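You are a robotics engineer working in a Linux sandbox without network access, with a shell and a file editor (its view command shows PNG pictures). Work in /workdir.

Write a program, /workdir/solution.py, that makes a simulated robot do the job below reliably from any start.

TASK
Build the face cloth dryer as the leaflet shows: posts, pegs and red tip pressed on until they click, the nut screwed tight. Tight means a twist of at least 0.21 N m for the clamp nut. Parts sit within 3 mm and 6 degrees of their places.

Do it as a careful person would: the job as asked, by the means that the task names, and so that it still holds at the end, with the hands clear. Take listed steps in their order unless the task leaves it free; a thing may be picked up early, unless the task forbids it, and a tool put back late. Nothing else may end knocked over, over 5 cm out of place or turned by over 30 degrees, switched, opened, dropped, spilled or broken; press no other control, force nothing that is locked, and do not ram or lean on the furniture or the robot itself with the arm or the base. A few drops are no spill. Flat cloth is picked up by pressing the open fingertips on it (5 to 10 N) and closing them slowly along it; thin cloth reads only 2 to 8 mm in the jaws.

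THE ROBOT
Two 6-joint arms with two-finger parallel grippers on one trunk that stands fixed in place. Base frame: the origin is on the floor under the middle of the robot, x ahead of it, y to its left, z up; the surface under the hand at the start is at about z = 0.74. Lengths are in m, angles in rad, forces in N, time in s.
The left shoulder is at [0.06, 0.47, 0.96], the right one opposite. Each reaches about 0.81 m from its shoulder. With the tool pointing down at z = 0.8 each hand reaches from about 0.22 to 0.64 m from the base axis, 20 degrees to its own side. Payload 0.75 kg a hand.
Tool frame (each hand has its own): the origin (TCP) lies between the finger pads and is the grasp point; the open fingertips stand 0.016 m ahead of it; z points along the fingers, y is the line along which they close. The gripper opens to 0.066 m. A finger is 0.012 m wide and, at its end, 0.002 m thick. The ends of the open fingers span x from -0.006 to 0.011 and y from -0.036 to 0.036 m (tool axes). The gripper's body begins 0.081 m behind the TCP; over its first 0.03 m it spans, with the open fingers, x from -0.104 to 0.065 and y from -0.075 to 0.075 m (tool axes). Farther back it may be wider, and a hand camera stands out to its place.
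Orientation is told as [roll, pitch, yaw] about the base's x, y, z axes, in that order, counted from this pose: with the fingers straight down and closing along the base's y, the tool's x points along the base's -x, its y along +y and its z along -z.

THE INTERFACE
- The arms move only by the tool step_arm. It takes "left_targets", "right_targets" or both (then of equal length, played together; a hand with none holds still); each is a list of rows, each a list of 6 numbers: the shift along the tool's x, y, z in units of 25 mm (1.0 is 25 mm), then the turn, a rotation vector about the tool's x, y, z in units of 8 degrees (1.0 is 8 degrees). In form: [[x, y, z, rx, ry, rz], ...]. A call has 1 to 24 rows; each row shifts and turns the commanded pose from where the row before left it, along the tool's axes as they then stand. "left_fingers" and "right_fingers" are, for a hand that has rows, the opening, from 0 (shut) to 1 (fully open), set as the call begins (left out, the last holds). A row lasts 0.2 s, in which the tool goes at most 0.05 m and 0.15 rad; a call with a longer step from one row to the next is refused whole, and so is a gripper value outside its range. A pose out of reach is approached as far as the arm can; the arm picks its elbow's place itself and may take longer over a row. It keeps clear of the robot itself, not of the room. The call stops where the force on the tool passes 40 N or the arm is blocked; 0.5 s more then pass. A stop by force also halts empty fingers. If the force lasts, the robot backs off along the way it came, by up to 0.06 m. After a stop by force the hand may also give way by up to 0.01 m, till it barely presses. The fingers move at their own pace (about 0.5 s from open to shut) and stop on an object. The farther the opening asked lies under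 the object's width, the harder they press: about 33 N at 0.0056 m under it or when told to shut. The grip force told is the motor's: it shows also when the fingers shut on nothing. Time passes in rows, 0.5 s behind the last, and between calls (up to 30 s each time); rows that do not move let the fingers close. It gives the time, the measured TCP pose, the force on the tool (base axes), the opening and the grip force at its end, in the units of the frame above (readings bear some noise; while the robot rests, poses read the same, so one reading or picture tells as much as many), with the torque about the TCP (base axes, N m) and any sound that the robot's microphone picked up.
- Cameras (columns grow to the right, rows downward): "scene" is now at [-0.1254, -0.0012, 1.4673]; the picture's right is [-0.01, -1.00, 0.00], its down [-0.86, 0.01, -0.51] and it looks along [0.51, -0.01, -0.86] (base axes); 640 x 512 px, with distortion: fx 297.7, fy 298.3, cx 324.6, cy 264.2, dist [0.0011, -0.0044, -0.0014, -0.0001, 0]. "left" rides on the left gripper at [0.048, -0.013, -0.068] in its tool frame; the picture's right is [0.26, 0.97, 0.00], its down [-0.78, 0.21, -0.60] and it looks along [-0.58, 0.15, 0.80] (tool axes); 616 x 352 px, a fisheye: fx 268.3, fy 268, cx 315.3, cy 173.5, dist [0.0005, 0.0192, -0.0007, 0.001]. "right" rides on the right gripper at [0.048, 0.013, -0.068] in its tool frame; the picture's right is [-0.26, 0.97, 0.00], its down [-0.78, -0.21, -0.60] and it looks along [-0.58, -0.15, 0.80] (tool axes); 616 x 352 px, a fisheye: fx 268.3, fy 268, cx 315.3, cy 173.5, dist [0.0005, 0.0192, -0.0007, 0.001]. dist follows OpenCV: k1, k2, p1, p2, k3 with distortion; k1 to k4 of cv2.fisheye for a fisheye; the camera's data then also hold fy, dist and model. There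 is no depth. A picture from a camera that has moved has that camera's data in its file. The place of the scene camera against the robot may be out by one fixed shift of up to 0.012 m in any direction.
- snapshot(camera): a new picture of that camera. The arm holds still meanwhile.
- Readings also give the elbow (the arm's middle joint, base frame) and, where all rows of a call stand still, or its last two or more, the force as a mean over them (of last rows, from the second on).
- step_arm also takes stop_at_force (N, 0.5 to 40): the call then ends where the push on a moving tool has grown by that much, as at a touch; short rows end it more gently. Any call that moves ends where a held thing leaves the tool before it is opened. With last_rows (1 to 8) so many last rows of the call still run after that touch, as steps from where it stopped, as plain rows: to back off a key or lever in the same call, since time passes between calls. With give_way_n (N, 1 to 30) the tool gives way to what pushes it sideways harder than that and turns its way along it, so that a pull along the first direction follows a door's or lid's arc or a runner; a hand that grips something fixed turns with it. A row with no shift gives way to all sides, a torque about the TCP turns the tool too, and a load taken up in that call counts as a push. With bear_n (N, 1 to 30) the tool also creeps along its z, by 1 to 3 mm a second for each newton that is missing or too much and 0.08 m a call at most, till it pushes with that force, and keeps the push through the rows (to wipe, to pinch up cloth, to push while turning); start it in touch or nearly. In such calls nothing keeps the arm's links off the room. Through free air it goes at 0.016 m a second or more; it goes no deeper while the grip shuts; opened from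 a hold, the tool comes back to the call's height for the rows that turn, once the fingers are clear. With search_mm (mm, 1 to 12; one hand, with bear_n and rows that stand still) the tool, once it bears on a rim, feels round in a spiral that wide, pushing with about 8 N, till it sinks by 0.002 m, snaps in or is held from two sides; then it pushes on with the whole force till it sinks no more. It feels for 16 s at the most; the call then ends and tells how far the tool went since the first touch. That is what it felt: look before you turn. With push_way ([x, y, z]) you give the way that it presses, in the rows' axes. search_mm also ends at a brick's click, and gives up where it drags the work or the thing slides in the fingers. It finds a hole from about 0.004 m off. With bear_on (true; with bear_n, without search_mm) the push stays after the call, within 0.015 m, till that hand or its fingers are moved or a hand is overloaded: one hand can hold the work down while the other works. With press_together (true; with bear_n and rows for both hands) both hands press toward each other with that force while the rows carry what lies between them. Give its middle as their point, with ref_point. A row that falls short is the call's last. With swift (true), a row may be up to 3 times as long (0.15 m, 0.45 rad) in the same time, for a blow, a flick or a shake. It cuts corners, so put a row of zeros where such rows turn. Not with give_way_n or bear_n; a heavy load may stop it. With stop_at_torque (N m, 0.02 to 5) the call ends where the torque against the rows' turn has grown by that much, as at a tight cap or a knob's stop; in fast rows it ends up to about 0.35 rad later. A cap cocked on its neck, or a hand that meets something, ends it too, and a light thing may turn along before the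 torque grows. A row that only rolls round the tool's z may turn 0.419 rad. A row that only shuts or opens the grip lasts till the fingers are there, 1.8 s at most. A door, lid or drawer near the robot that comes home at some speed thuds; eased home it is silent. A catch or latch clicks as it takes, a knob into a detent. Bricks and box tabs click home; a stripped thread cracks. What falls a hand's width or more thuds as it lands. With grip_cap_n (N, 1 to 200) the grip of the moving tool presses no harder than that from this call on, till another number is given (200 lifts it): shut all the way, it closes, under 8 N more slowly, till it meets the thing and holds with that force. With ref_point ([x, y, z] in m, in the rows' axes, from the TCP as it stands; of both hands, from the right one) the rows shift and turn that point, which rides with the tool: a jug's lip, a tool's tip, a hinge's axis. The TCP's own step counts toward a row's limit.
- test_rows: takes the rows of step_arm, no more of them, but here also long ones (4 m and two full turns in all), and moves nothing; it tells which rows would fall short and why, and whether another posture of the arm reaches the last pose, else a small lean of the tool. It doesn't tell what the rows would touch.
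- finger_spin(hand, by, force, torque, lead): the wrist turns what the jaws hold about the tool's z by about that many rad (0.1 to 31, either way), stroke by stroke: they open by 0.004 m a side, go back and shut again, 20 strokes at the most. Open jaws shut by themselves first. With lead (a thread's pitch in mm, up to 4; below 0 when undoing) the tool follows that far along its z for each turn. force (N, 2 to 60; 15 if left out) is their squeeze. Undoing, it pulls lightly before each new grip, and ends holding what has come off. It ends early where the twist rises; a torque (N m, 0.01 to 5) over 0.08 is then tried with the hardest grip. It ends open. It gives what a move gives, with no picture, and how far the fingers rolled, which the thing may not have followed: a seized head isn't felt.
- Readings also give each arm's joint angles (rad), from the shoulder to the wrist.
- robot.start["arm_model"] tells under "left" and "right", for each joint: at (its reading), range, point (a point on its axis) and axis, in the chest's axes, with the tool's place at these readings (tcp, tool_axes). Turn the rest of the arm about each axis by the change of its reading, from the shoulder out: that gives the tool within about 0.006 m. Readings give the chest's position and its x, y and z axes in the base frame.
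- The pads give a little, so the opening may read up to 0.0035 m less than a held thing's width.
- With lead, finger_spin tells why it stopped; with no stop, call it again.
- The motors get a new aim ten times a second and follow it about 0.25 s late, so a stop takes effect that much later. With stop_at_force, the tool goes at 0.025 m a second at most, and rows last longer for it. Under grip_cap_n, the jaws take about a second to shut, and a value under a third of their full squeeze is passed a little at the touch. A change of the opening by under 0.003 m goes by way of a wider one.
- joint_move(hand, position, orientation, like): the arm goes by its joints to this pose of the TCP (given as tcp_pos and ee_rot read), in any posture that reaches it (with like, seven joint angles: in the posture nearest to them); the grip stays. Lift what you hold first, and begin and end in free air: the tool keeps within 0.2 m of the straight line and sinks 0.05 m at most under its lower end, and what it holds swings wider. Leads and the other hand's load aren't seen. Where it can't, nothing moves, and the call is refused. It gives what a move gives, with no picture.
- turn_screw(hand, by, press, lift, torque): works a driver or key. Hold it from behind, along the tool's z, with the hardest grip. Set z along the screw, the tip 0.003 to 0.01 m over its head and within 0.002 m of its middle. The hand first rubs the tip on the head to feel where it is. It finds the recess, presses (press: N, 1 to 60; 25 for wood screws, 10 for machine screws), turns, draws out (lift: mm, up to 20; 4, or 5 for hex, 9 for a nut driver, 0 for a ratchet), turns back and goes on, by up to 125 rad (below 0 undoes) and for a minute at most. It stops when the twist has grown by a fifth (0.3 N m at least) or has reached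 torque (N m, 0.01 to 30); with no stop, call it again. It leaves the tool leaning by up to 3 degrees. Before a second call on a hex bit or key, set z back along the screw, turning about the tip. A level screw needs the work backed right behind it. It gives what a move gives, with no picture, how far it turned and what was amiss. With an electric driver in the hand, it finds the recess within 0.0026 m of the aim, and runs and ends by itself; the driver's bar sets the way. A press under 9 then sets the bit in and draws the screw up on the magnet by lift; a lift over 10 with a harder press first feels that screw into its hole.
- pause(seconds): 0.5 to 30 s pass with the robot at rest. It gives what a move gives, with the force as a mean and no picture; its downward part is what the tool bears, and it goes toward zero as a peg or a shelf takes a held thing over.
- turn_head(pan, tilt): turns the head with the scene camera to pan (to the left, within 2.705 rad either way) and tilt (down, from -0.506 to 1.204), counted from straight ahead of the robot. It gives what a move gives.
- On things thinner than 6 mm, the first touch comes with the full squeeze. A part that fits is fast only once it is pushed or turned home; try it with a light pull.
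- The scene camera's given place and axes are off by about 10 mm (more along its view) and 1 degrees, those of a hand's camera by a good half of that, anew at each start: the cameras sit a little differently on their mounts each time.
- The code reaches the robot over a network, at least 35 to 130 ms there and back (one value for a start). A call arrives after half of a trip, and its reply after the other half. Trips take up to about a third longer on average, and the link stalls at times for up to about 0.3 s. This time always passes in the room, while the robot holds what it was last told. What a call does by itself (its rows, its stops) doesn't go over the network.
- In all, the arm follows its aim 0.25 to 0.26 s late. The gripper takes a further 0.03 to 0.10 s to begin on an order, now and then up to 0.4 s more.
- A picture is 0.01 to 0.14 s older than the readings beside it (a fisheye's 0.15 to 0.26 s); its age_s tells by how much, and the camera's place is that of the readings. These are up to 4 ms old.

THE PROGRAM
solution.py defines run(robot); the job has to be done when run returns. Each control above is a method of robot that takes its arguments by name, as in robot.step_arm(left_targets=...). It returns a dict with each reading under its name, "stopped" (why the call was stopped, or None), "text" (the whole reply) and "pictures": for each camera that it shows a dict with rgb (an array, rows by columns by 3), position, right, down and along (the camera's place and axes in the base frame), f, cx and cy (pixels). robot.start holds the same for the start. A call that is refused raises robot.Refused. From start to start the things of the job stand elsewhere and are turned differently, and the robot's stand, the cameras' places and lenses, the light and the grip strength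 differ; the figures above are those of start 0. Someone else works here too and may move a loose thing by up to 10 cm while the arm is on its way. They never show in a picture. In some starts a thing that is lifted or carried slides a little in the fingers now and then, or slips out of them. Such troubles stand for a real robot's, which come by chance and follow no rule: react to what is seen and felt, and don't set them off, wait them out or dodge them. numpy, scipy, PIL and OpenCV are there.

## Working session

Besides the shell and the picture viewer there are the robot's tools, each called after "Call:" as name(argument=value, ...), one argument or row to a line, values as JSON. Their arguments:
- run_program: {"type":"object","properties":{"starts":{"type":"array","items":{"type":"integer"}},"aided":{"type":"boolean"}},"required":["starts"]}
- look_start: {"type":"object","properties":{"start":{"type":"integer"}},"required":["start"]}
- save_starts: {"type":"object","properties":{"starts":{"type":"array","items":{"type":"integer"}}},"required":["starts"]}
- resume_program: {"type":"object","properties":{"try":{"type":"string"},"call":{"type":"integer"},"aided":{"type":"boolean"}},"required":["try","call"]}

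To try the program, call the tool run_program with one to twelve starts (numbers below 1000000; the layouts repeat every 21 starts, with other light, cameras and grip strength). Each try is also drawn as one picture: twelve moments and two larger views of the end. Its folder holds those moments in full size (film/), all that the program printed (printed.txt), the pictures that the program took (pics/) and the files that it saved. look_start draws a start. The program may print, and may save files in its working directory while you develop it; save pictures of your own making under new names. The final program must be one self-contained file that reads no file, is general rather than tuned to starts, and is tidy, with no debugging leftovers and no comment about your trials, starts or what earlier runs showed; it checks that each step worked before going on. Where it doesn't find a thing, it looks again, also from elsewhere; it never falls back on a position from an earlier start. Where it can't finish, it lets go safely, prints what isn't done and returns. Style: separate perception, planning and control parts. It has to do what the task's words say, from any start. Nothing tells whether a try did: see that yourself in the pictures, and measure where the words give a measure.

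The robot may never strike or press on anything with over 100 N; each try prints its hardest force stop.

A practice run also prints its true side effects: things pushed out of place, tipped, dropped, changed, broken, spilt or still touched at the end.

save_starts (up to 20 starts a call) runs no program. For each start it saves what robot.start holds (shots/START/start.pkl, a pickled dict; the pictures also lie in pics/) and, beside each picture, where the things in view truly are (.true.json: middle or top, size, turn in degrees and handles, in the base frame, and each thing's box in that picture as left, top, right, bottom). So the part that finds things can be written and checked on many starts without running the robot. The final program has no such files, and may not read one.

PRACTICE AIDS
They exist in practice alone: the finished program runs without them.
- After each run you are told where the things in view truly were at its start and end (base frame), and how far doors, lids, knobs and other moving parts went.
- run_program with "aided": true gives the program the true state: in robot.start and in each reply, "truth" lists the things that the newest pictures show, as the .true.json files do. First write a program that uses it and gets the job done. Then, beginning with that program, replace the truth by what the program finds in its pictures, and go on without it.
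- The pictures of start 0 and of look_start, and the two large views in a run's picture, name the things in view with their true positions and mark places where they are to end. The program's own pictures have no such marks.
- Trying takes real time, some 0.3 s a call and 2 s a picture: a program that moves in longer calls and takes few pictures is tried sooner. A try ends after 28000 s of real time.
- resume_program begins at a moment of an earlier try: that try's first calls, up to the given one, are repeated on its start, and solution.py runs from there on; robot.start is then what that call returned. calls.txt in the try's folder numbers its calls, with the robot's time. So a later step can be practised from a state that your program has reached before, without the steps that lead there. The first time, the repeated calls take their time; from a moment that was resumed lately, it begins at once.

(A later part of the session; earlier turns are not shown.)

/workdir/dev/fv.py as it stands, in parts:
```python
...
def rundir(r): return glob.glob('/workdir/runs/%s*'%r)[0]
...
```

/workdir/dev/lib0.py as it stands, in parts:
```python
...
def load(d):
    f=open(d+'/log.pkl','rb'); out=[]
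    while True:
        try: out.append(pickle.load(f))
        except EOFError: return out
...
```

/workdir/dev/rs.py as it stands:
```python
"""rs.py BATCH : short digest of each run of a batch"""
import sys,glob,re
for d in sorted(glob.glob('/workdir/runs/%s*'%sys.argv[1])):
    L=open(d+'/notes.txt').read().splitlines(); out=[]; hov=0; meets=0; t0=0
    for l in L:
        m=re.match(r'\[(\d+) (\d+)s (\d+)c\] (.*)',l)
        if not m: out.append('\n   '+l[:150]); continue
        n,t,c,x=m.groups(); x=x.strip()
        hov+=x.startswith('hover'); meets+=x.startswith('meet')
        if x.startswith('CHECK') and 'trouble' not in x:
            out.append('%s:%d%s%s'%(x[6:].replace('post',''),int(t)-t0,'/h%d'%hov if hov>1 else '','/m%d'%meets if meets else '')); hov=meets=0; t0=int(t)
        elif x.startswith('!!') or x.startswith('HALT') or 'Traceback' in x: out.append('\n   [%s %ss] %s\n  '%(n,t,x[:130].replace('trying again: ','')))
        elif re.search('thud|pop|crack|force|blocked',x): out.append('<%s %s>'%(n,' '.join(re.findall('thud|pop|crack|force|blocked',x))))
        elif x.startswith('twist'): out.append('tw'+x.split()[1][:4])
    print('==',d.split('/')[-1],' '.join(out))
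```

Call:
run_program(
  starts=[0,1,3,7],
)

```text
start 0: the program ran to its end; ended at 1232 s after 746 calls; force stops 0; side effects: dryer arm4 is still touched; picture: runs/027_start0/film.png
truly, at the start (base frame, m): dryer foot middle [0.587, -0.046, 0.758], turned -85.0 degrees; drip dish middle [0.577, 0.288, 0.757], turned 2.0 degrees; arm hub middle [0.663, 0.113, 0.766], turned 81.0 degrees; dryer arm middle [0.403, -0.279, 0.753], turned -86.0 degrees; dryer arm middle [0.343, -0.253, 0.745], turned 91.0 degrees; dryer arm middle [0.451, -0.291, 0.753], turned 148.0 degrees; dryer arm middle [0.319, -0.477, 0.742], turned -56.0 degrees; dryer arm middle [0.621, -0.257, 0.753], turned -68.0 degrees; dryer arm middle [0.404, -0.095, 0.745], turned -131.0 degrees; hub cover middle [0.467, 0.147, 0.756], turned 58.0 degrees; short post middle [0.468, 0.335, 0.814], turned -90.0 degrees; post coupler middle [0.416, 0.026, 0.759], turned -106.0 degrees; threaded post middle [0.468, 0.275, 0.829], turned -90.0 degrees; hanging peg middle [0.628, -0.379, 0.755], turned 73.0 degrees; hanging peg middle [0.558, -0.197, 0.747], turned 14.0 degrees; hanging peg middle [0.625, -0.2, 0.747], turned 67.0 degrees
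truly, at the end (base frame, m): dryer foot middle [0.405, -0.137, 0.758], turned -88.0 degrees; drip dish middle [0.405, -0.138, 0.761], turned 38.0 degrees; arm hub middle [0.406, -0.137, 1.002], turned 154.0 degrees; dryer arm middle [0.338, -0.103, 1.007], turned 154.0 degrees; dryer arm middle [0.411, -0.212, 1.007], turned -86.0 degrees; dryer arm middle [0.401, -0.061, 1.004], turned 94.0 degrees; dryer arm middle [0.343, -0.179, 1.008], turned -146.0 degrees; dryer arm middle [0.466, -0.104, 1.019], turned 29.0 degrees; dryer arm middle [0.474, -0.17, 1.004], turned -26.0 degrees; hub cover middle [0.373, -0.584, 0.748], turned -43.0 degrees; short post middle [0.405, -0.137, 0.821], turned -28.0 degrees; post coupler middle [0.405, -0.137, 0.89], turned -146.0 degrees; threaded post middle [0.405, -0.137, 0.973], turned -26.0 degrees; hanging peg middle [0.626, -0.38, 0.755], turned 73.0 degrees; hanging peg middle [0.558, -0.197, 0.747], turned 14.0 degrees; hanging peg middle [0.502, -0.457, 0.755], turned 5.0 degrees
open: [('arm', 1), ('cover', 1)]

start 1: the program ran to its end; ended at 1000 s after 634 calls; force stops 0; side effects: none; picture: runs/027_start1/film.png
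truly, at the start (base frame, m): dryer foot middle [0.544, 0.009, 0.758], turned 3.0 degrees; drip dish middle [0.59, 0.368, 0.757], turned 177.0 degrees; arm hub middle [0.351, 0.292, 0.766], turned -178.0 degrees; dryer arm middle [0.413, -0.464, 0.748], turned 2.0 degrees; dryer arm middle [0.476, -0.164, 0.745], turned -173.0 degrees; dryer arm middle [0.646, -0.257, 0.745], turned -85.0 degrees; dryer arm middle [0.536, -0.345, 0.753], turned 138.0 degrees; dryer arm middle [0.683, 0.106, 0.745], turned -80.0 degrees; dryer arm middle [0.569, -0.253, 0.753], turned 16.0 degrees; hub cover middle [0.385, 0.159, 0.756], turned -133.0 degrees; short post middle [0.418, 0.385, 0.814], turned -90.0 degrees; post coupler middle [0.327, -0.064, 0.759], turned 98.0 degrees; threaded post middle [0.418, 0.325, 0.829], turned -90.0 degrees; hanging peg middle [0.504, -0.207, 0.78], turned -60.0 degrees; hanging peg middle [0.359, -0.245, 0.755], turned 133.0 degrees; hanging peg middle [0.603, -0.45, 0.754], turned 25.0 degrees
truly, at the end (base frame, m): dryer foot middle [0.343, 0.068, 0.758], turned -8.0 degrees; drip dish middle [0.343, 0.069, 0.761], turned 133.0 degrees; arm hub middle [0.343, 0.068, 1.002], turned 174.0 degrees; dryer arm middle [0.374, -0.001, 1.005], turned -66.0 degrees; dryer arm middle [0.418, 0.06, 1.005], turned -6.0 degrees; dryer arm middle [0.312, 0.137, 1.005], turned 114.0 degrees; dryer arm middle [0.298, 0.007, 1.005], turned -126.0 degrees; dryer arm middle [0.683, 0.106, 0.745], turned -80.0 degrees; dryer arm middle [0.267, 0.076, 1.005], turned 174.0 degrees; hub cover middle [0.476, 0.295, 0.756], turned -118.0 degrees; short post middle [0.343, 0.068, 0.821], turned -68.0 degrees; post coupler middle [0.343, 0.068, 0.89],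 turned 113.0 degrees; threaded post middle [0.343, 0.068, 0.973], turned -6.0 degrees; hanging peg middle [0.504, -0.207, 0.78], turned -60.0 degrees; hanging peg middle [0.359, -0.245, 0.755], turned 133.0 degrees; hanging peg middle [0.603, -0.45, 0.754], turned 25.0 degrees
open: [('arm', 1), ('cover', 1)]

start 3: the program ran to its end; ended at 2225 s after 1374 calls; force stops 0; side effects: none; picture: runs/027_start3/film.png
truly, at the start (base frame, m): dryer foot middle [0.512, -0.068, 0.758], turned -89.0 degrees; drip dish middle [0.542, 0.365, 0.757], turned 140.0 degrees; arm hub middle [0.64, 0.087, 0.763], turned -152.0 degrees; dryer arm middle [0.298, -0.425, 0.751], turned -128.0 degrees; dryer arm middle [0.444, -0.306, 0.753], turned -119.0 degrees; dryer arm middle [0.347, -0.115, 0.745], turned -125.0 degrees; dryer arm middle [0.643, -0.395, 0.748], turned -81.0 degrees; dryer arm middle [0.599, -0.254, 0.766], turned -156.0 degrees; dryer arm middle [0.336, -0.207, 0.75], turned 50.0 degrees; hub cover middle [0.41, 0.08, 0.753], turned -5.0 degrees; short post middle [0.418, 0.335, 0.814], turned -90.0 degrees; post coupler middle [0.287, 0.088, 0.759], turned -39.0 degrees; threaded post middle [0.418, 0.275, 0.829], turned -90.0 degrees; hanging peg middle [0.355, -0.474, 0.755], turned -125.0 degrees; hanging peg middle [0.271, -0.369, 0.747], turned -51.0 degrees; hanging peg middle [0.548, -0.473, 0.755], turned -40.0 degrees
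truly, at the end (base frame, m): dryer foot middle [0.352, -0.102, 0.758], turned -93.0 degrees; drip dish middle [0.352, -0.102, 0.761], turned -8.0 degrees; arm hub middle [0.352, -0.102, 1.002], turned 148.0 degrees; dryer arm middle [0.355, -0.027, 1.007], turned 88.0 degrees; dryer arm middle [0.287, -0.064, 1.007], turned 150.0 degrees; dryer arm middle [0.285, -0.137, 1.007], turned -153.0 degrees; dryer arm middle [0.417, -0.064, 1.007], turned 31.0 degrees; dryer arm middle [0.416, -0.141, 1.007], turned -31.0 degrees; dryer arm middle [0.35, -0.177, 1.007], turned -92.0 degrees; hub cover middle [0.352, -0.102, 1.022], turned 45.0 degrees; short post middle [0.352, -0.102, 0.821], turned -31.0 degrees; post coupler middle [0.352, -0.102, 0.89], turned -91.0 degrees; threaded post middle [0.352, -0.102, 0.973], turned 149.0 degrees; hanging peg middle [0.348, -0.232, 1.01], turned -93.0 degrees; hanging peg middle [0.464, -0.036, 1.012], turned 30.0 degrees; hanging peg middle [0.237, -0.162, 1.01], turned -151.0 degrees
open: []

start 7: the program ran to its end; ended at 1769 s after 1151 calls; force stops 0; side effects: none; picture: runs/027_start7/film.png
truly, at the start (base frame, m): dryer foot middle [0.554, -0.036, 0.758], turned -176.0 degrees; drip dish middle [0.625, 0.318, 0.757], turned -115.0 degrees; arm hub middle [0.668, 0.14, 0.766], turned 142.0 degrees; dryer arm middle [0.588, -0.177, 0.745], turned 11.0 degrees; dryer arm middle [0.369, -0.171, 0.745], turned 7.0 degrees; dryer arm middle [0.536, -0.495, 0.753], turned -40.0 degrees; dryer arm middle [0.414, -0.306, 0.753], turned 176.0 degrees; dryer arm middle [0.525, -0.3, 0.753], turned -8.0 degrees; dryer arm middle [0.478, -0.467, 0.753], turned -76.0 degrees; hub cover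 middle [0.527, 0.114, 0.756], turned 91.0 degrees; short post middle [0.482, 0.332, 0.814], turned -89.0 degrees; post coupler middle [0.424, 0.131, 0.767], turned 93.0 degrees; threaded post middle [0.484, 0.272, 0.829], turned -89.0 degrees; hanging peg middle [0.381, -0.522, 0.75], turned 148.0 degrees; hanging peg middle [0.321, -0.496, 0.749], turned -80.0 degrees; hanging peg middle [0.62, -0.234, 0.755], turned -36.0 degrees
truly, at the end (base frame, m): dryer foot middle [0.406, -0.137, 0.758], turned -176.0 degrees; drip dish middle [0.405, -0.137, 0.761], turned -111.0 degrees; arm hub middle [0.406, -0.137, 1.002], turned 126.0 degrees; dryer arm middle [0.331, -0.145, 1.007], turned -174.0 degrees; dryer arm middle [0.361, -0.076, 1.007], turned 126.0 degrees; dryer arm middle [0.48, -0.13, 1.007], turned 5.0 degrees; dryer arm middle [0.375, -0.206, 1.007], turned -115.0 degrees; dryer arm middle [0.449, -0.198, 1.007], turned -55.0 degrees; dryer arm middle [0.437, -0.069, 1.007], turned 64.0 degrees; hub cover middle [0.405, -0.137, 1.022], turned 91.0 degrees; short post middle [0.406, -0.137, 0.821], turned -52.0 degrees; post coupler middle [0.406, -0.137, 0.89], turned 68.0 degrees; threaded post middle [0.406, -0.137, 0.973], turned -52.0 degrees; hanging peg middle [0.276, -0.15, 1.011], turned -174.0 degrees; hanging peg middle [0.329, -0.032, 1.011], turned 125.0 degrees; hanging peg middle [0.535, -0.125, 1.011], turned 5.0 degrees
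open: []
```

```bash
cd /workdir/dev; python rs.py 027
```

```text
== 027_start0 survey:90 foot:352 dish1:46 short1:47 coupler1:46 threaded1:44 hub1:55 arm1:95/h4 arm2:61 arm3:51 arm4:154/h2/m4 arm5:103/h2/m2 
   [745 1227s] !! the right arm cannot reach there
   
   [746 1232s] !! there is no free way for the right arm
   
   [746 1232s] !! there is no free way for the right arm
   
   [746 1232s] !! there is no place for the arm
   
   [746 1232s] !! there is no free way for the right arm
   
   [746 1232s] !! the right arm stays where it is: there is no place for the arm
   
   [746 1232s] !! not done: arm (1 to go), cover (1 to go), nut (1 to go), red tip (1 to go), peg (6 to go)
  
== 027_start1 survey:84 <76 blocked> foot:105 dish1:49 short1:45 coupler1:45 threaded1:38 hub1:51 arm1:56 arm2:51 
   [409 662s] !! the arm does not go in
   arm3:216/h10/m2 arm4:160/h8/m1 arm5:82/m1 
   [626 982s] !! there is no way to take the arm
   
   [631 997s] !! there is no way to take the arm
   
   [632 997s] !! there is no way to take the arm
   
   [633 997s] !! there is no way to take the arm
   
   [634 997s] !! there is no way to take the arm
   
   [634 997s] !! not done: arm (1 to go), cover (1 to go), nut (1 to go), red tip (1 to go), peg (6 to go)
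  
== 027_start3 survey:91 foot:148 
   [139 257s] !! the dish slipped out of the left hand
   dish1:113 short1:43 coupler1:50 threaded1:46 hub1:46 arm1:61 arm2:60 
   [428 701s] !! the hands cannot meet to pass the arm
   <449 thud> 
   [449 736s] !! the arm slipped out of the right hand
   arm3:246/m3 
   [604 1022s] !! the arm and the hub are not seen as expected
   
   [615 1038s] !! the arm and the hub are not seen as expected
   
   [692 1140s] !! the arm does not go in
   
   [692 1140s] !! there is no place for the arm
   arm4:293/h12/m2 arm5:103/m2 arm6:88/h2/m2 cover1:52 tw0.03 tw0.34 nut1:188 redtip1:52 peg1:71/m1 peg2:52 peg3:54 peg4:92/m2 peg5:177/m1 peg6:91/m2 
   [1374 2225s] !! the dryer is built
  
== 027_start7 survey:85 foot:218 dish1:53 short1:46 coupler1:47 threaded1:38 hub1:66 arm1:53 arm2:55 arm3:50 arm4:91/m2 
   [530 852s] !! the hands cannot meet to pass the arm
   arm5:122/m4 arm6:90/m2 
   [657 1038s] !! there is no free way for the right arm
   cover1:72 tw0.02 tw0.39 nut1:180 redtip1:43 peg1:79/m1 peg2:47 peg3:72/m1 peg4:82/m2 peg5:79/m2 peg6:92/m2 
   [1151 1769s] !! the dryer is built
  
```

```bash
cd /workdir; cat runs/027_start0/notes.txt | cut -c1-190 | sed -n '/CHECK arm5/,$p'; echo; cat runs/027_start0/notes.txt | cut -c1-150 | sed -n '/CHECK survey/,/CHECK foot/p' | grep -E "site|tidy|ferry|foot"
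```

```text
[691 1144s 144c] CHECK arm5
[691 1144s 144c]  pick arm 3.14 right [[1.46, 0.42], [1.46, 0.42], [1.46, 0.42]]
[695 1153s 145c]   look arm 0.93 [-1.  -0.6  0.1 -0.6  2.2 -0.1]
[700 1159s 145c]   grip arm right miss [ 0.7 -0.7  0.1] width 5.2/6.6
[701 1161s 145c]   direct inf handover 2.59
[709 1180s 146c]   meet arm 0.65 [ 0.9  1.6 -1.9  1.2 -0.8  2.1]
[715 1187s 146c]   grip arm left miss [ 0.9 -0.3  0.1] width 8.8/8.6
[717 1190s 146c]   direct inf handover 1.64
[722 1196s 146c]   meet arm 0.71 [-0.5 -1.1  3.3 -0.1 -0.6 -1.9]
[727 1203s 146c]   grip arm right miss [ 0.7  0.2 -0.1] width 8.8/8.6
[729 1206s 146c]   direct 0.24 handover 2.60
[735 1213s 147c]   joint [0.81 0.82] [ 0.8  0.4 -0.8  0.9 -0.9 -0.8] [ 0.1 -0.6 -0.1 -0.3 -0.2  1. ] astray [ 0.8 -2.6 33.4  0.5 -1.1 -2. ]
[738 1215s 148c]   joint [0.53 0.73] [ 1.7  2.   1.8  6.7 -5.7  1.7] [ 0.3 -0.5 -0.9 -0.2 -0.2  0.4] astray [ 1.4 -2.4 20.5  2.9 -7.7  1.2]
[742 1220s 148c]   hover   [-3.4 -2.6 19.4  0.5 -0.4 -0.2] [0. 0.]
[743 1221s 148c]   touch   [-1.7 -2.  18.8  1.  -0.9 -0.2]
[744 1224s 148c]   push  4 [-1.1 -1.1 18.8  0.2 -0.9  0. ]
[745 1227s 148c]   push  8 [-1.2  0.1 17.3  0.2 -0.6  0.2]
[745 1227s 148c] CHECK trouble745
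[745 1227s 148c] !! trying again: the right arm cannot reach there
[745 1227s 148c]   direct inf handover 2.77
[746 1232s 155c] CHECK trouble746
[746 1232s 155c] !! trying again: there is no free way for the right arm
[746 1232s 155c]   direct inf handover 2.91
[746 1232s 162c] CHECK trouble746
[746 1232s 162c] !! trying again: there is no free way for the right arm
[746 1232s 162c] !! trying again: there is no place for the arm
[746 1232s 162c]   direct inf handover 2.91
[746 1232s 172c] CHECK trouble746
[746 1232s 172c] !! trying again: there is no free way for the right arm
[746 1232s 173c] !! the right arm stays where it is: there is no place for the arm
[746 1232s 173c] !! not done: arm (1 to go), cover (1 to go), nut (1 to go), red tip (1 to go), peg (6 to go)

[53 90s 47c] site [ 0.393 -0.132  0.74 ] from [ 0.583 -0.049  0.74 ] [0.688, 0.474]
[53 90s 49c]  tidy arm [ 0.338 -0.256  0.745] lane
[71 151s 51c]  tidy arm [ 0.4   -0.098  0.745] lane
[85 175s 53c]  tidy cover [0.463 0.145 0.757] later inf
[85 175s 56c]   ferry inf + 0.00
[85 175s 56c]   ferry 0.27 + 0.00
[101 202s 57c]  tidy cover [ 0.371 -0.072  0.747] lane
[120 234s 58c]  tidy nut [0.356 0.39  0.748] later inf
[120 234s 66c]   ferry 0.17 + 0.00
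[136 270s 67c]  tidy nut [ 0.347 -0.073  0.746] lane
[151 297s 70c]  tidy peg [ 0.621 -0.203  0.746] later inf
[173 333s 72c]   look foot 0.93 [ 0.   0.5  0.9  0.2 -0.6  1.1]
[178 339s 72c]   grip foot right miss [ 0.1  0.2 -1. ] width 29.0/29.2
[195 360s 72c]   foot 0.92 [ 0.401 -0.139  0.741]
[195 360s 72c] site [ 0.401 -0.139  0.741] from [ 0.401 -0.139  0.741] [0.698, 0.475]
[195 360s 73c]  tidy hub [0.66  0.11  0.766] later 1.2
[212 386s 75c]  tidy arm [ 0.398 -0.281  0.753] lane
[227 411s 79c]  tidy red tip [0.566 0.119 0.755] later 1.0
[245 442s 81c] CHECK foot
```

View /workdir/runs/027_start7/film.png

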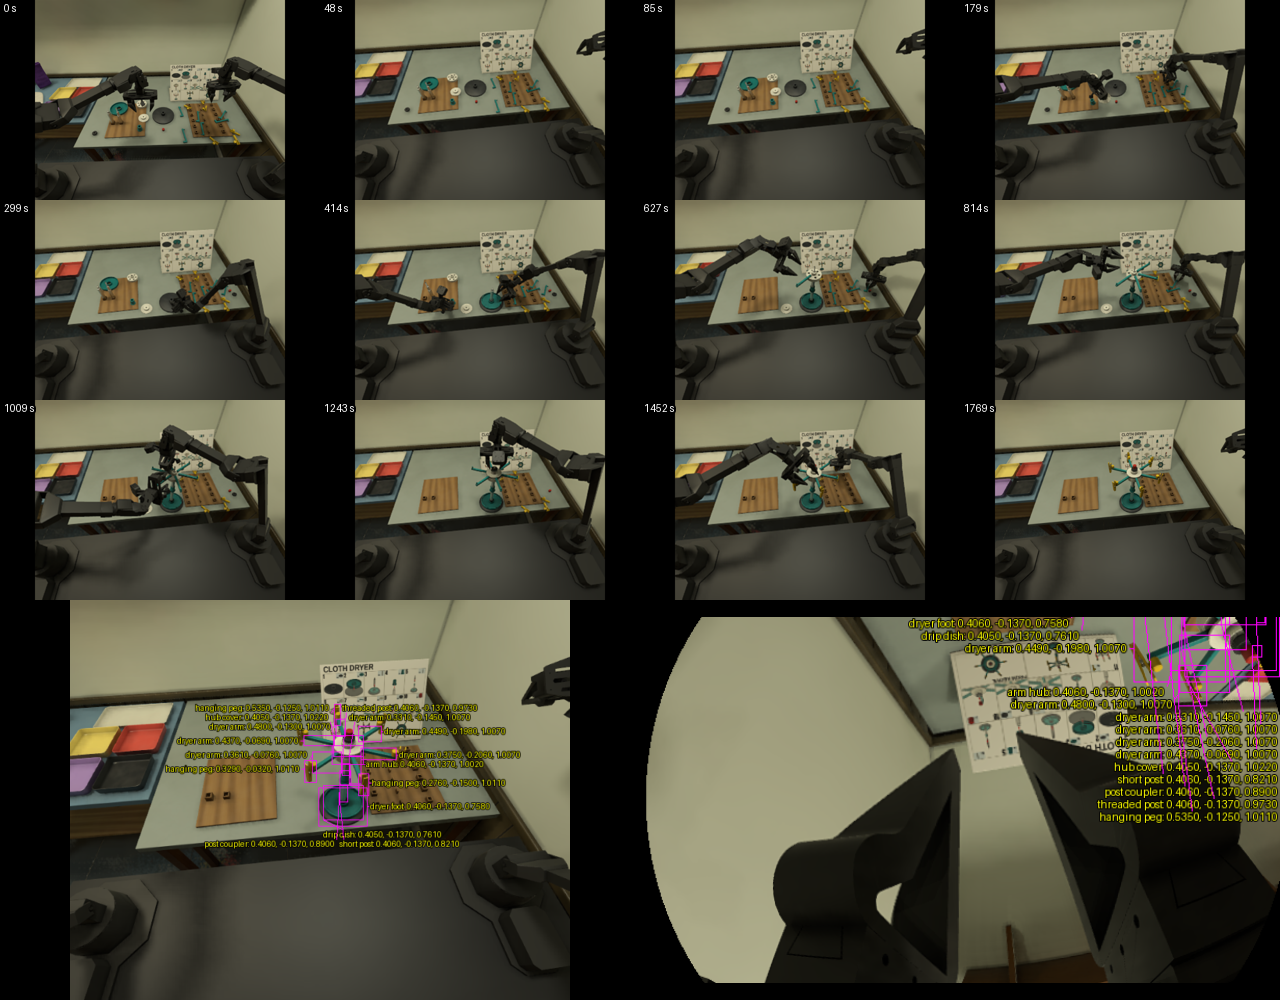

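```bash
cd /workdir/dev; python fv.py 027_start0 735 738 z=380; cat > t92.py <<'E'
from fv import *
d=rundir(sys.argv[1]); L=load(d)
for n in range(int(sys.argv[2]),int(sys.argv[3])+1):
    name,k,rep=L[n]; h=k.get('hand') or k.get('camera') or ('left' if 'left_targets' in k else 'right')
    if name=='snapshot' or h=='scene': continue
    print(n,name,h,'t=%.1f'%rep['time'],np.delete(rep[h+'_joint angles'],2),rep[h+'_tcp_pos'],'F',rep[h+'_force'],'op',rep[h+'_opening'],(rep['stopped'] or '')[:30],rep.get('heard') or '')
E
python t92.py 027_start0 731 746; cat ../src/b_kinematics.py | sed -n 5,30p; sed -n '/^class Hand/,$p' ../src/f_clearance.py
```

```text
731 step_arm right t=1210.0 [0.749 0.604 0.675 0.003 1.845 0.36 ] [0.4331, -0.1221, 1.0595] F [-12.7, -12.9, -8.8] op 0.0088  
732 step_arm left t=1212.0 [0.545 0.78  1.105 1.653 1.325 0.967] [0.4651, -0.0006, 1.0383] F [-10.4, 6.2, 0.9] op 0.0661  
733 step_arm left t=1213.0 [0.62  0.824 1.012 1.658 1.255 1.007] [0.4503, -0.0407, 1.0407] F [-10.0, 7.4, 0.4] op 0.0661  
736 step_arm right t=1214.8 [ 0.754  0.607  0.723 -0.005  1.826  0.326] [0.432, -0.1226, 1.0445] F [4.1, 3.4, 4.3] op 0.0088  
739 joint_move right t=1216.8 [ 0.763  0.775  0.431 -0.026  2.073  0.358] [0.4281, -0.124, 1.0419] F [-5.0, -6.0, -0.7] op 0.0088  
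740 joint_move right t=1217.8 [ 0.763  0.843  0.302 -0.026  2.147  0.349] [0.4296, -0.123, 1.0421] F [-6.7, -6.3, 0.0] op 0.0088  
741 joint_move right t=1218.8 [ 0.759  0.841  0.304 -0.016  2.145  0.351] [0.4298, -0.123, 1.0419] F [7.2, 5.5, 11.2] op 0.0088  
742 joint_move right t=1219.7 [ 0.759  0.836  0.314 -0.016  2.142  0.351] [0.4295, -0.1233, 1.0419] F [2.7, 0.2, 4.1] op 0.0088  
743 step_arm right t=1220.9 [ 0.756  0.831  0.326 -0.007  2.124  0.351] [0.4307, -0.1221, 1.0414] F [3.9, 2.1, 16.7] op 0.0088  
744 step_arm right t=1224.0 [ 0.763  0.894  0.201 -0.023  2.19   0.346] [0.4306, -0.1208, 1.0414] F [-1.6, -1.4, 18.4] op 0.0088  
745 step_arm right t=1227.0 [ 0.764  0.88   0.237 -0.023  2.173  0.346] [0.43, -0.1198, 1.0399] F [-2.8, -2.5, 22.0] op 0.0088  
746 step_arm left t=1232.0 [ 0.003 -0.757  1.902 -0.005  1.304  0.003] [0.2981, 0.4703, 1.1896] F [3.4, 0.3, 4.3] op 0.0661  
# ======================================================================

def _turns(axis, angles):
    """Rotations about a coordinate axis (1 is y, 2 is z), one for each angle."""
    i, j = ((2, 0), (0, 1))[axis - 1]
    R = np.zeros((len(angles), 3, 3))
    R[:, axis, axis] = 1
    R[:, i, i] = R[:, j, j] = np.cos(angles)
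    R[:, j, i] = np.sin(angles)
    R[:, i, j] = -R[:, j, i]
    return R


class Chain:
    """Waist, shoulder, elbow, forearm roll, wrist pitch and wrist roll."""

    UPPER = np.array([0.05955, 0.0, 0.3])
    FORE, HAND = 0.2997, 0.1995
    LOW = np.array([-3.05, -1.81, 0.035, -3.05, -1.83, -3.05])
    HIGH = np.array([3.05, 1.22, 3.10, 3.05, 2.19, 3.05])

    def __init__(self, shoulder):
        self.shoulder = np.array(shoulder, float)

    def links(self, q):
        """Elbows, wrists and tool frames for rows of joint angles."""
class Hand:
    """One arm as the planner knows it. Its joint angles are always those that would be read."""

    SWEEP = np.array([0.55, 0.55, 0.42, 0.18, 0.22, 0.1])

    def __init__(self, name, rig):
        self.name, self.rig = name, rig
        self.shoulder = rig.chain.shoulder
        self.rest = np.array([0.0, -0.75, 1.9, 0.0, 1.3, 0.0])
        self.joints = self.opening = self.load = self.grip = self.width = self.other = None

    @property
    def tool(self):
        return self.rig.tool(self.joints)

    def tools(self, q):
        return shift(*self.rig.errors[6:9]) @ self.rig.chain.links(q + self.rig.errors[:6])[2]

    def nearest(self, tools, q):
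        errors = self.rig.errors
        return self.rig.chain.nearest(shift(*-errors[6:9]) @ tools, q + errors[:6]) - errors[:6]

    @staticmethod
    def strain(q):
        """How unfit postures are for fine work; infinite for those that the arm cannot take."""
        slack = np.minimum(q - Chain.LOW, Chain.HIGH - q).min(-1)
        bend, wrist = q[..., 2] - 0.2, np.abs(q[..., 4])
        motor_in = wrist - 1.65 - 0.55 * ramp(np.cos(q[..., 5]) * np.sign(q[..., 4]), -0.8, 0.1)
        cost = 0.5 * ramp(slack, 0.3, 0.05) + 0.8 * ramp(bend, 0.75, 0.2) ** 2 + 0.4 * ramp(wrist, 0.35, 0.05)
        cost = cost + 0.1 * np.abs(q[..., 3]) + 0.02 * np.abs(q[..., 5])
        return np.where((slack > 0.04) & (bend > 0.2) & (motor_in < 0), cost, np.inf)

    def postures(self, tools, *side_trips):
        """For each tool frame the best posture and its strain, if short straight moves reach its side trips."""
        errors = self.rig.errors
        both = wrap(self.rig.chain.solve(shift(*-errors[6:9]) @ tools) - errors[:6])
        costs = self.strain(both)
        for trip in side_trips:
            i, k = np.nonzero(np.isfinite(costs))
            there = self.nearest(trip[i], both[i, k])
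            costs[i, k] += np.where(np.abs(there - both[i, k]).max(1) < 0.9, 0.2 * self.strain(there), np.inf)
        return both[np.arange(len(both)), costs.argmin(1)], costs.min(1)

    def link_room(self, q, obstacles, room):
        elbow, wrist, _ = self.rig.chain.links(q)
        balls = [(self.shoulder + 2 * elbow) / 3] + [elbow + share * (wrist - elbow) for share in np.linspace(0, 1, 7)]
        poses = np.tile(np.eye(4), (len(balls) * len(elbow), 1, 1))
        poses[:, :3, 3] = np.vstack(balls)
        return LINK_BALL.room(poses, obstacles, np.tile(np.broadcast_to(room, len(elbow)), len(balls))).reshape(len(balls), -1).min(0)

    def room(self, q, obstacles, most=30 * MM):
        """How near the obstacles come to the arm, with what it holds, in each posture."""
        tools = self.tools(q)
        room = self.link_room(q, obstacles, gripper_room(tools, self.opening, obstacles, most))
        return self.load.kind.cloud.room(tools @ inv(self.grip), obstacles, room) if self.load else room

    def bodies(self, q=None):
        """The arm as a set of obstacles."""
        q = self.joints if q is None else q
        elbow, wrist, _ = (x[0] for x in self.rig.chain.links(q))
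        links = [Body("link", LINK, pose=frame(turn_onto(EZ, b - a), a)) for a, b in ((self.shoulder, elbow), (elbow, wrist))]
        return links + gripper_bodies(self.rig.tool(q), self.opening)


def find_path(hand, goal, obstacles, front_edge, rng, margin=20 * MM):
    """Postures after the present one, with straight free ways between them, that end at the goal; or None."""
    ends = np.array([hand.joints, goal])
    room_at_ends = hand.room(ends, obstacles)
    least_x = min(front_edge + 0.04, hand.tools(ends)[:, 0, 3].min() - 5 * MM) if hand.load else 0.15

    def free(q):
        away = np.linalg.norm((q[:, None] - ends) * hand.SWEEP, axis=2)
        needed = np.minimum(margin, (room_at_ends - 1.5 * MM + 0.12 * away).min(1))
        ok = (np.isfinite(hand.strain(q)) | (away.min(1) < 0.02)) & (hand.tools(q)[:, 0, 3] > least_x)
        ok[ok] = hand.room(q[ok], obstacles, margin + MM) > needed[ok]
        return ok

    def way_free(a, b):
        steps = int(np.abs(b - a) @ hand.SWEEP / (14 * MM)) + 2
        return free(np.linspace(a, b, steps)[2::5]).all() and free(np.linspace(a, b, steps)).all()

    if way_free(*ends):
        return [goal]
    lifts = [hand.nearest(shift(z=up) @ hand.tools(ends) @ shift(z=-back), ends)
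             for up in (0, 0.04, 0.09, 0.16) for back in (0, 0.04, 0.09) if up or back]
    lifts += [ends + [0, -a, a * b, 0, a * c, 0] for a in (0.2, 0.45) for b, c in ((0, 1), (0.7, 0))]
    nodes, known = np.vstack([ends] + [q[free(q)] for q in (np.nan_to_num(np.vstack(lifts), nan=9.0),)]), {}
    for attempt in range(10):
        share = rng.random((min(40 + 20 * attempt, 140), 1))
        extra = ends[0] + share * (ends[1] - ends[0]) - [0, 0.25, 0, 0, 0, 0]
        extra = extra + rng.normal(size=extra.shape) * [0.2, 0.25, 0.25, 0.3, 0.4, 0.4] * (1 + 0.4 * (attempt % 5))
        nodes = np.vstack([nodes, extra[free(extra)]])
        steps = np.abs(nodes[:, None] - nodes)
        lengths = (steps * [1.7, 1.7, 1.3, 1, 1, 1]).max(2) + 0.5 * steps @ hand.SWEEP + 0.35
        for _ in range(60):
            for (a, b), ok in known.items():
                lengths[a, b] = lengths[b, a] = lengths[a, b] * ok
            before = dijkstra(lengths, indices=0, return_predecessors=True)[1]
            route = [1]
            while before[route[0]] >= 0:
                route.insert(0, before[route[0]])
            if route[0] != 0:
                break
            for a, b in zip(route, route[1:]):
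                if (a, b) not in known:
                    known[a, b] = way_free(nodes[a], nodes[b])
                if not known[a, b]:
                    break
            else:
                return list(nodes[route[1:]])
    return None
```

View /workdir/v/a.png

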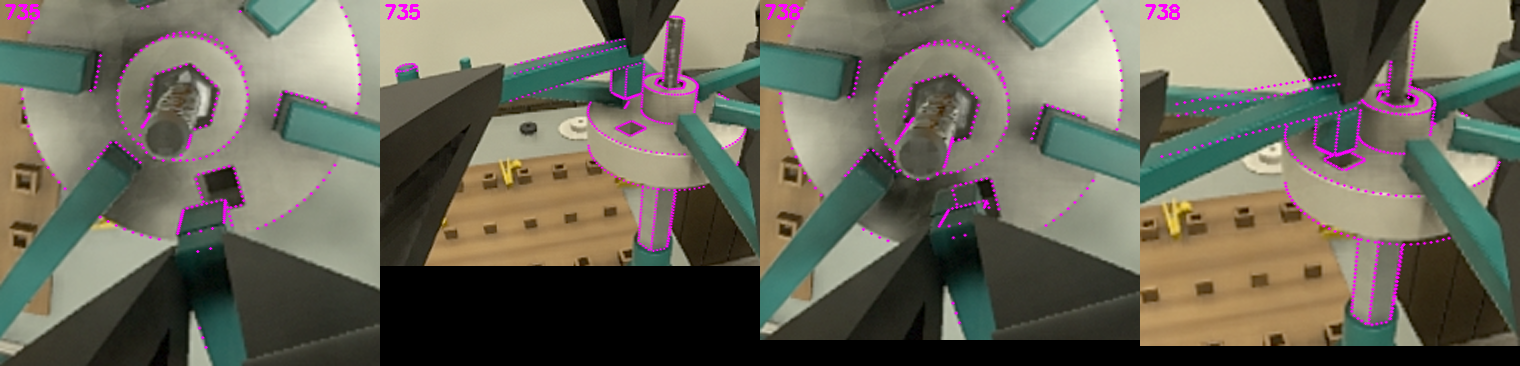

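```bash
cd /workdir; f() { sed -n "/CHECK $2/,/CHECK $3/p" runs/$1/notes.txt | grep -E "joint|push  8|push  4 .* [0-9]\.[0-9] .*\]$|!!|RESULT|direct|grip|hover" | grep -vE "push  4" | sed -E 's/ [0-9]+s [0-9]+c\]//; s/ +/ /g' | cut -c1-130; }; f 027_start1 arm2 arm4
```

```text
[334 grip arm right miss [ 0.3 -0.6 -0.6] width 9.0/9.9
[335 direct inf handover 1.55
[347 grip arm left miss [ 0.2 -0.4 -1. ] width 8.8/8.6
[349 direct 0.08 handover 2.43
[352 joint [0.9 0.78] [-0.1 2.1 2.1 5.4 -5.2 0.2] [ 0.5 -3.9 -3.5 -0.6 -0. -0. ] astray [ 3.8 -1.7 43.2 -7.1 -3.3 0.1]
[354 joint [0.86 0.74] [-0. 0.1 0.1 2. 0.9 0.4] [-0.1 -1.2 0.4 -0.5 -0.4 -0.4] astray [ 0.2 -1.6 24.4 0.4 -2.8 1. ]
[355 hover [ 0.3 0.4 20.2 0.2 -0.2 -0.1] [0. 0.]
[358 push 8 [ 1.4 -0.6 17.9 -0.2 0.9 0.1]
[360 joint [0.78 0.67] [-0.1 0.2 0.6 -0.8 -0.4 -0.2] [ 1.7 -0.5 0.6 -0.4 -0.6 2. ] astray [ 1.6 -1.4 23.7 0.5 0.4 -2.2]
[363 hover [-0.1 -0.7 19.4 0.2 0.1 0.2] [0. 0.]
[366 push 8 [ 1.9 -0.5 18. 0.1 0.5 0.1]
[368 joint [0.78 0.78] [ 0.1 -0.2 -0.2 1.2 0.7 0.2] [ 0.6 -0.9 0.6 -0.4 -0.3 -0.1] astray [ 2. -0.3 22.2 0.3 -2.1 0.1]
[370 hover [ 1.6 0.2 18.4 -0.1 0.1 -0.1] [1.2 0.3]
[373 push 8 [ 2.5 -1.4 17.2 0. 0.5 0.2]
[375 joint [0.88 0.76] [-0.2 0.4 0.8 -0.9 -0.9 -0.3] [-0.4 -1. -0.8 -0.4 0.1 -0.2] astray [-0.3 0.4 23.9 -0.7 0.7 -0. ]
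[376 hover [-1. -0.1 19.9 -0.1 0.3 0. ] [-1.2 -0.3]
[379 push 8 [ 0.1 -1.3 19. 0. 0.6 0.2]
[381 joint [0.76 0.8 ] [-0.1 0.2 0.4 -0.8 -0.1 0.1] [ 0.6 0.4 0.4 0. -0.3 0.3] astray [ 0.4 0.9 22.9 0.5 0.5 -0.3]
[382 hover [-0. 1.1 20.2 0.5 0.3 -0.1] [-0.3 1.2]
[385 push 8 [ 0.5 0.1 18.7 -0.1 0.7 0.2]
[387 joint [0.8 0.74] [ 0.2 -0.3 -0.5 2.9 1.3 0. ] [-0.1 -0. 0.3 -0.1 0.1 -0. ] astray [ 0.7 0.4 20.4 0.1 -3.5 -0.1]
[391 hover [ 0.9 -0.4 18.7 0.3 -0.3 -0.1] [ 0.3 -1.2]
[394 push 8 [ 0.9 -2.3 17.7 -0.1 0.7 0.1]
[396 joint [0.83 0.72] [ 0. -0. 0. 0.3 -0.1 -0. ] [ 0.8 -0.9 0.7 -0.3 -0.5 0.8] astray [ 2.2 0.1 19.1 0.3 -0.7 -0.7]
[398 hover [ 2.6 0.8 19. 0.3 -0. -0.1] [2.3 0.6]
[401 push 8 [ 2.4 -0.9 17.1 -0.2 0.5 0.2]
[403 joint [0.83 0.78] [-0.2 0.4 0.4 -0.7 -0.5 -0.1] [ 0. 0.4 -0.5 -0. 0.1 0.1] astray [-2.5 -1.2 23.5 -0. 0.8 -0.1]
[405 hover [-2. -0.9 19. 0.1 0. 0.2] [-2.3 -0.6]
[408 push 8 [-1.8 -1.9 17.8 -0.2 0.7 0.1]
[409 !! trying again: the arm does not go in
[409 direct inf handover 2.45
[423 grip arm right miss [ 0. 0.4 -0.4] width 9.2/9.9
[425 direct 1.43 handover 1.68
[433 joint [0.68 0.76] [-2.4 -1. 0.9 2.6 -4. 2.6] [-5.5 2.2 1.1 0.1 3. -2.1] astray [ 2.3 -5.3 38.2 7.6 -0.4 4.7]
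[436 joint [0.66 0.76] [ 0.6 -0.2 0.1 1.1 -2.3 -0.1] [-0. -0.6 0.2 -0.1 0.2 -0.4] astray [ 1. 0.1 24.2 3. 0. 0.3]
[440 hover [ 2. 1.7 17.6 0. -0. -0.4] [0. 0.]
[443 push 8 [ 1.7 0. 13.6 -1. 1.2 -0.4]
[446 joint [0.65 0.76] [-0.4 0.4 0.2 0.4 0.9 0.5] [ 0.1 0.9 0.4 0.3 -0. -0.6] astray [ 0.7 0.6 21.7 -0.7 0.5 0.9]
[449 hover [ 0.1 0. 19.4 0.4 0.2 0.2] [0. 0.]
[452 push 8 [ 1. -0.5 5.7 -1.1 -0.1 -0.2]
[454 push 8 [ 1.3 -0.6 -1.5 0.1 0.1 -0.2]
[457 joint [0.67 0.85] [ 0.5 0. 0.5 1.3 -0.7 -1.1] [-0.3 -0.8 -0.9 -0.1 0.3 -1.4] astray [0.4 0.2 0.8 2.1 0.9 0.1]
[461 joint [0.8 0.77] [-0.1 0.8 -0.1 2.6 -1.5 -0.1] [-0.1 2.5 -0.1 0.9 -0. -0.1] astray [0.3 0.3 1.2 4.1 1.9 0.2]
[461 RESULT arm clicks 0 [0.3 0.3 1.2 4.1 1.9 0.2]
[472 grip arm right miss [-0.7 0.6 0.5] width 9.2/11.5
[473 direct inf handover 1.55
[485 grip arm left miss [ 0.2 1.6 -0.8] width 8.7/8.6
[487 direct 0.09 handover 3.11
[494 joint [0.64 0.78] [ 0.7 1.3 0.8 1.5 -6.8 0.3] [-0.1 -3.8 -2.2 -0.6 -0.2 -0.1] astray [ 2.8 -2.9 39.6 -7. 0.6 0.7]
[497 joint [0.65 0.76] [-0.1 0.6 -1.7 1.3 0.7 0.4] [-0.1 0.5 -0.5 0.1 -0.1 -0.5] astray [ 0.5 -2.2 22.6 0.3 -1.4 0.9]
[500 hover [-0.6 0.2 19.3 0.2 0.1 0.1] [0. 0.]
[503 push 8 [ 1.6 -0.2 14.3 -0.2 -0.1 0.1]
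[506 joint [0.59 0.77] [ 0.3 -0.8 1. 0.2 -0.3 -0.3] [-0.1 0.3 0.5 0.3 0.2 2.1] astray [-0.4 -1.1 24. -0.3 0.4 -2.6]
[510 hover [-0.9 -0.2 19.7 -0.4 0.4 0.2] [0. 0.]
[513 push 8 [ 0.8 -1.2 14.6 -0.1 -0. -0. ]
[516 joint [0.59 0.7 ] [ 0. 0. 0.1 -0.2 0.1 0.1] [ 0.2 0.3 -0.3 0.1 -0. 1.1] astray [-0.9 1.3 25.8 0.4 0.4 -1. ]
[518 hover [-0.4 0.7 18.7 0.2 -0.2 0.4] [-0.7 0.9]
[521 push 8 [ 1.1 -0.1 14.9 0. -0.2 0.1]
[524 joint [0.64 0.77] [-0.1 -0.1 -0.1 0.6 -0.5 -0.3] [-0.4 -0.1 0.1 -0. 0. 1.2] astray [ 1.1 -1. 24. -0.8 -0.3 -1.6]
[527 hover [ 0.9 -0.8 20.1 0.2 -0.5 0.2] [ 0.7 -0.9]
[530 push 8 [ 1.5 -1.7 14.1 -0.2 0.2 0.2]
[533 joint [0.61 0.78] [ 0.1 0.1 0.6 -0.8 0.2 0.2] [ 0.3 -0.4 0. -0.2 -0.1 -1.2] astray [-1.7 -0.5 23.9 0.6 0.7 1.6]
[536 hover [-1.4 -0.9 20.3 -0.2 0.1 -0.1] [-0.9 -0.7]
[539 push 8 [-0.1 -1.3 15.9 0.1 0.6 -0.3]
[542 joint [0.6 0.76] [-0.5 0.2 0.6 0. -1.6 -0.7] [-0.4 0.4 -0.2 0.2 0.1 -0.2] astray [ 1.1 1.3 22.1 -1.4 0.8 -0.4]
[545 hover [ 1.2 1. 18.7 0. 0.6 -0. ] [0.9 0.7]
[548 push 8 [ 1.6 -0.4 15.4 0. 0.2 -0.2]
[551 joint [0.58 0.74] [ 0.3 0.1 0. -0.5 1.3 -0.6] [ 0.2 -0.5 0.6 -0.2 -0.1 0.4] astray [-1.9 1.1 21.1 1.8 -0.7 -1.3]
[553 hover [-1.4 1.6 18. 0.1 -0.2 -0.2] [-1.5 1.9]
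[556 push 8 [-1. 1.6 16.1 -0.1 0.6 -0.1]
[559 joint [0.65 0.77] [ 0.4 -0.3 -0.9 0. 1.5 0.7] [ 0.3 0.8 -0.4 0.4 -0.1 -0.1] astray [ 1.9 -1.5 21.3 1.9 -0.4 0.8]
[560 hover [ 1.5 -2.2 19.6 -0.1 0. 0. ] [ 1.5 -1.9]
[564 push 8 [ 1.8 -1.7 -1.1 -0.2 0.1 -0. ]
[567 joint [0.81 0.76] [-0.5 -0.9 0.3 -0.7 -1.2 -0.2] [-0.6 -1. 0.3 -1. 0.2 -0.5] astray [ 0. -0.3 -0.2 -1.4 0.4 0.3]
[571 joint [0.77 0.81] [ 0.3 -0.1 1.1 -1. -3.6 0.3] [-0.9 -0.3 -0.1 0.1 0.3 -0. ] astray [ 0.2 -1.1 0.8 -4.5 3.1 0.6]
[571 RESULT arm clicks 0 [ 0.2 -1.1 0.8 -4.5 3.1 0.6]
```

```bash
cd /workdir/dev; python fv.py 027_start1 360 381 506 533 z=390 w=90 'at=[0,0,-12]'; python t92.py 027_start1 354 358;  python t92.py 027_start1 500 503
```

```text
355 joint_move left t=581.5 [ 0.925  0.346  1.168  0.052  1.576 -0.278] [0.3334, 0.0902, 1.0401] F [9.1, -12.4, 3.0] op 0.0087  
356 step_arm left t=582.7 [ 0.922  0.339  1.185  0.052  1.557 -0.283] [0.3341, 0.091, 1.0386] F [5.1, -8.4, 10.2] op 0.0087  
357 step_arm left t=585.7 [ 0.922  0.328  1.201  0.052  1.545 -0.278] [0.3336, 0.092, 1.0383] F [-0.1, -0.7, 6.3] op 0.0087  
358 step_arm left t=588.7 [ 0.922  0.325  1.206  0.051  1.538 -0.281] [0.3337, 0.0921, 1.0379] F [0.2, -0.2, 10.2] op 0.0087  
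500 joint_move left t=807.3 [ 0.913  0.426  1.038  0.066  1.709 -0.314] [0.3372, 0.0897, 1.041] F [3.6, -4.9, 2.6] op 0.0086  
501 step_arm left t=808.5 [ 0.913  0.421  1.061  0.061  1.693 -0.314] [0.337, 0.0908, 1.0368] F [7.3, -9.3, 8.7] op 0.0086  
502 step_arm left t=811.5 [ 0.915  0.417  1.07   0.059  1.686 -0.319] [0.3367, 0.0916, 1.0363] F [7.4, -10.1, 8.6] op 0.0086  
503 step_arm left t=814.7 [ 0.915  0.417  1.07   0.059  1.688 -0.318] [0.3367, 0.0919, 1.036] F [2.7, -3.0, 7.7] op 0.0086  
```

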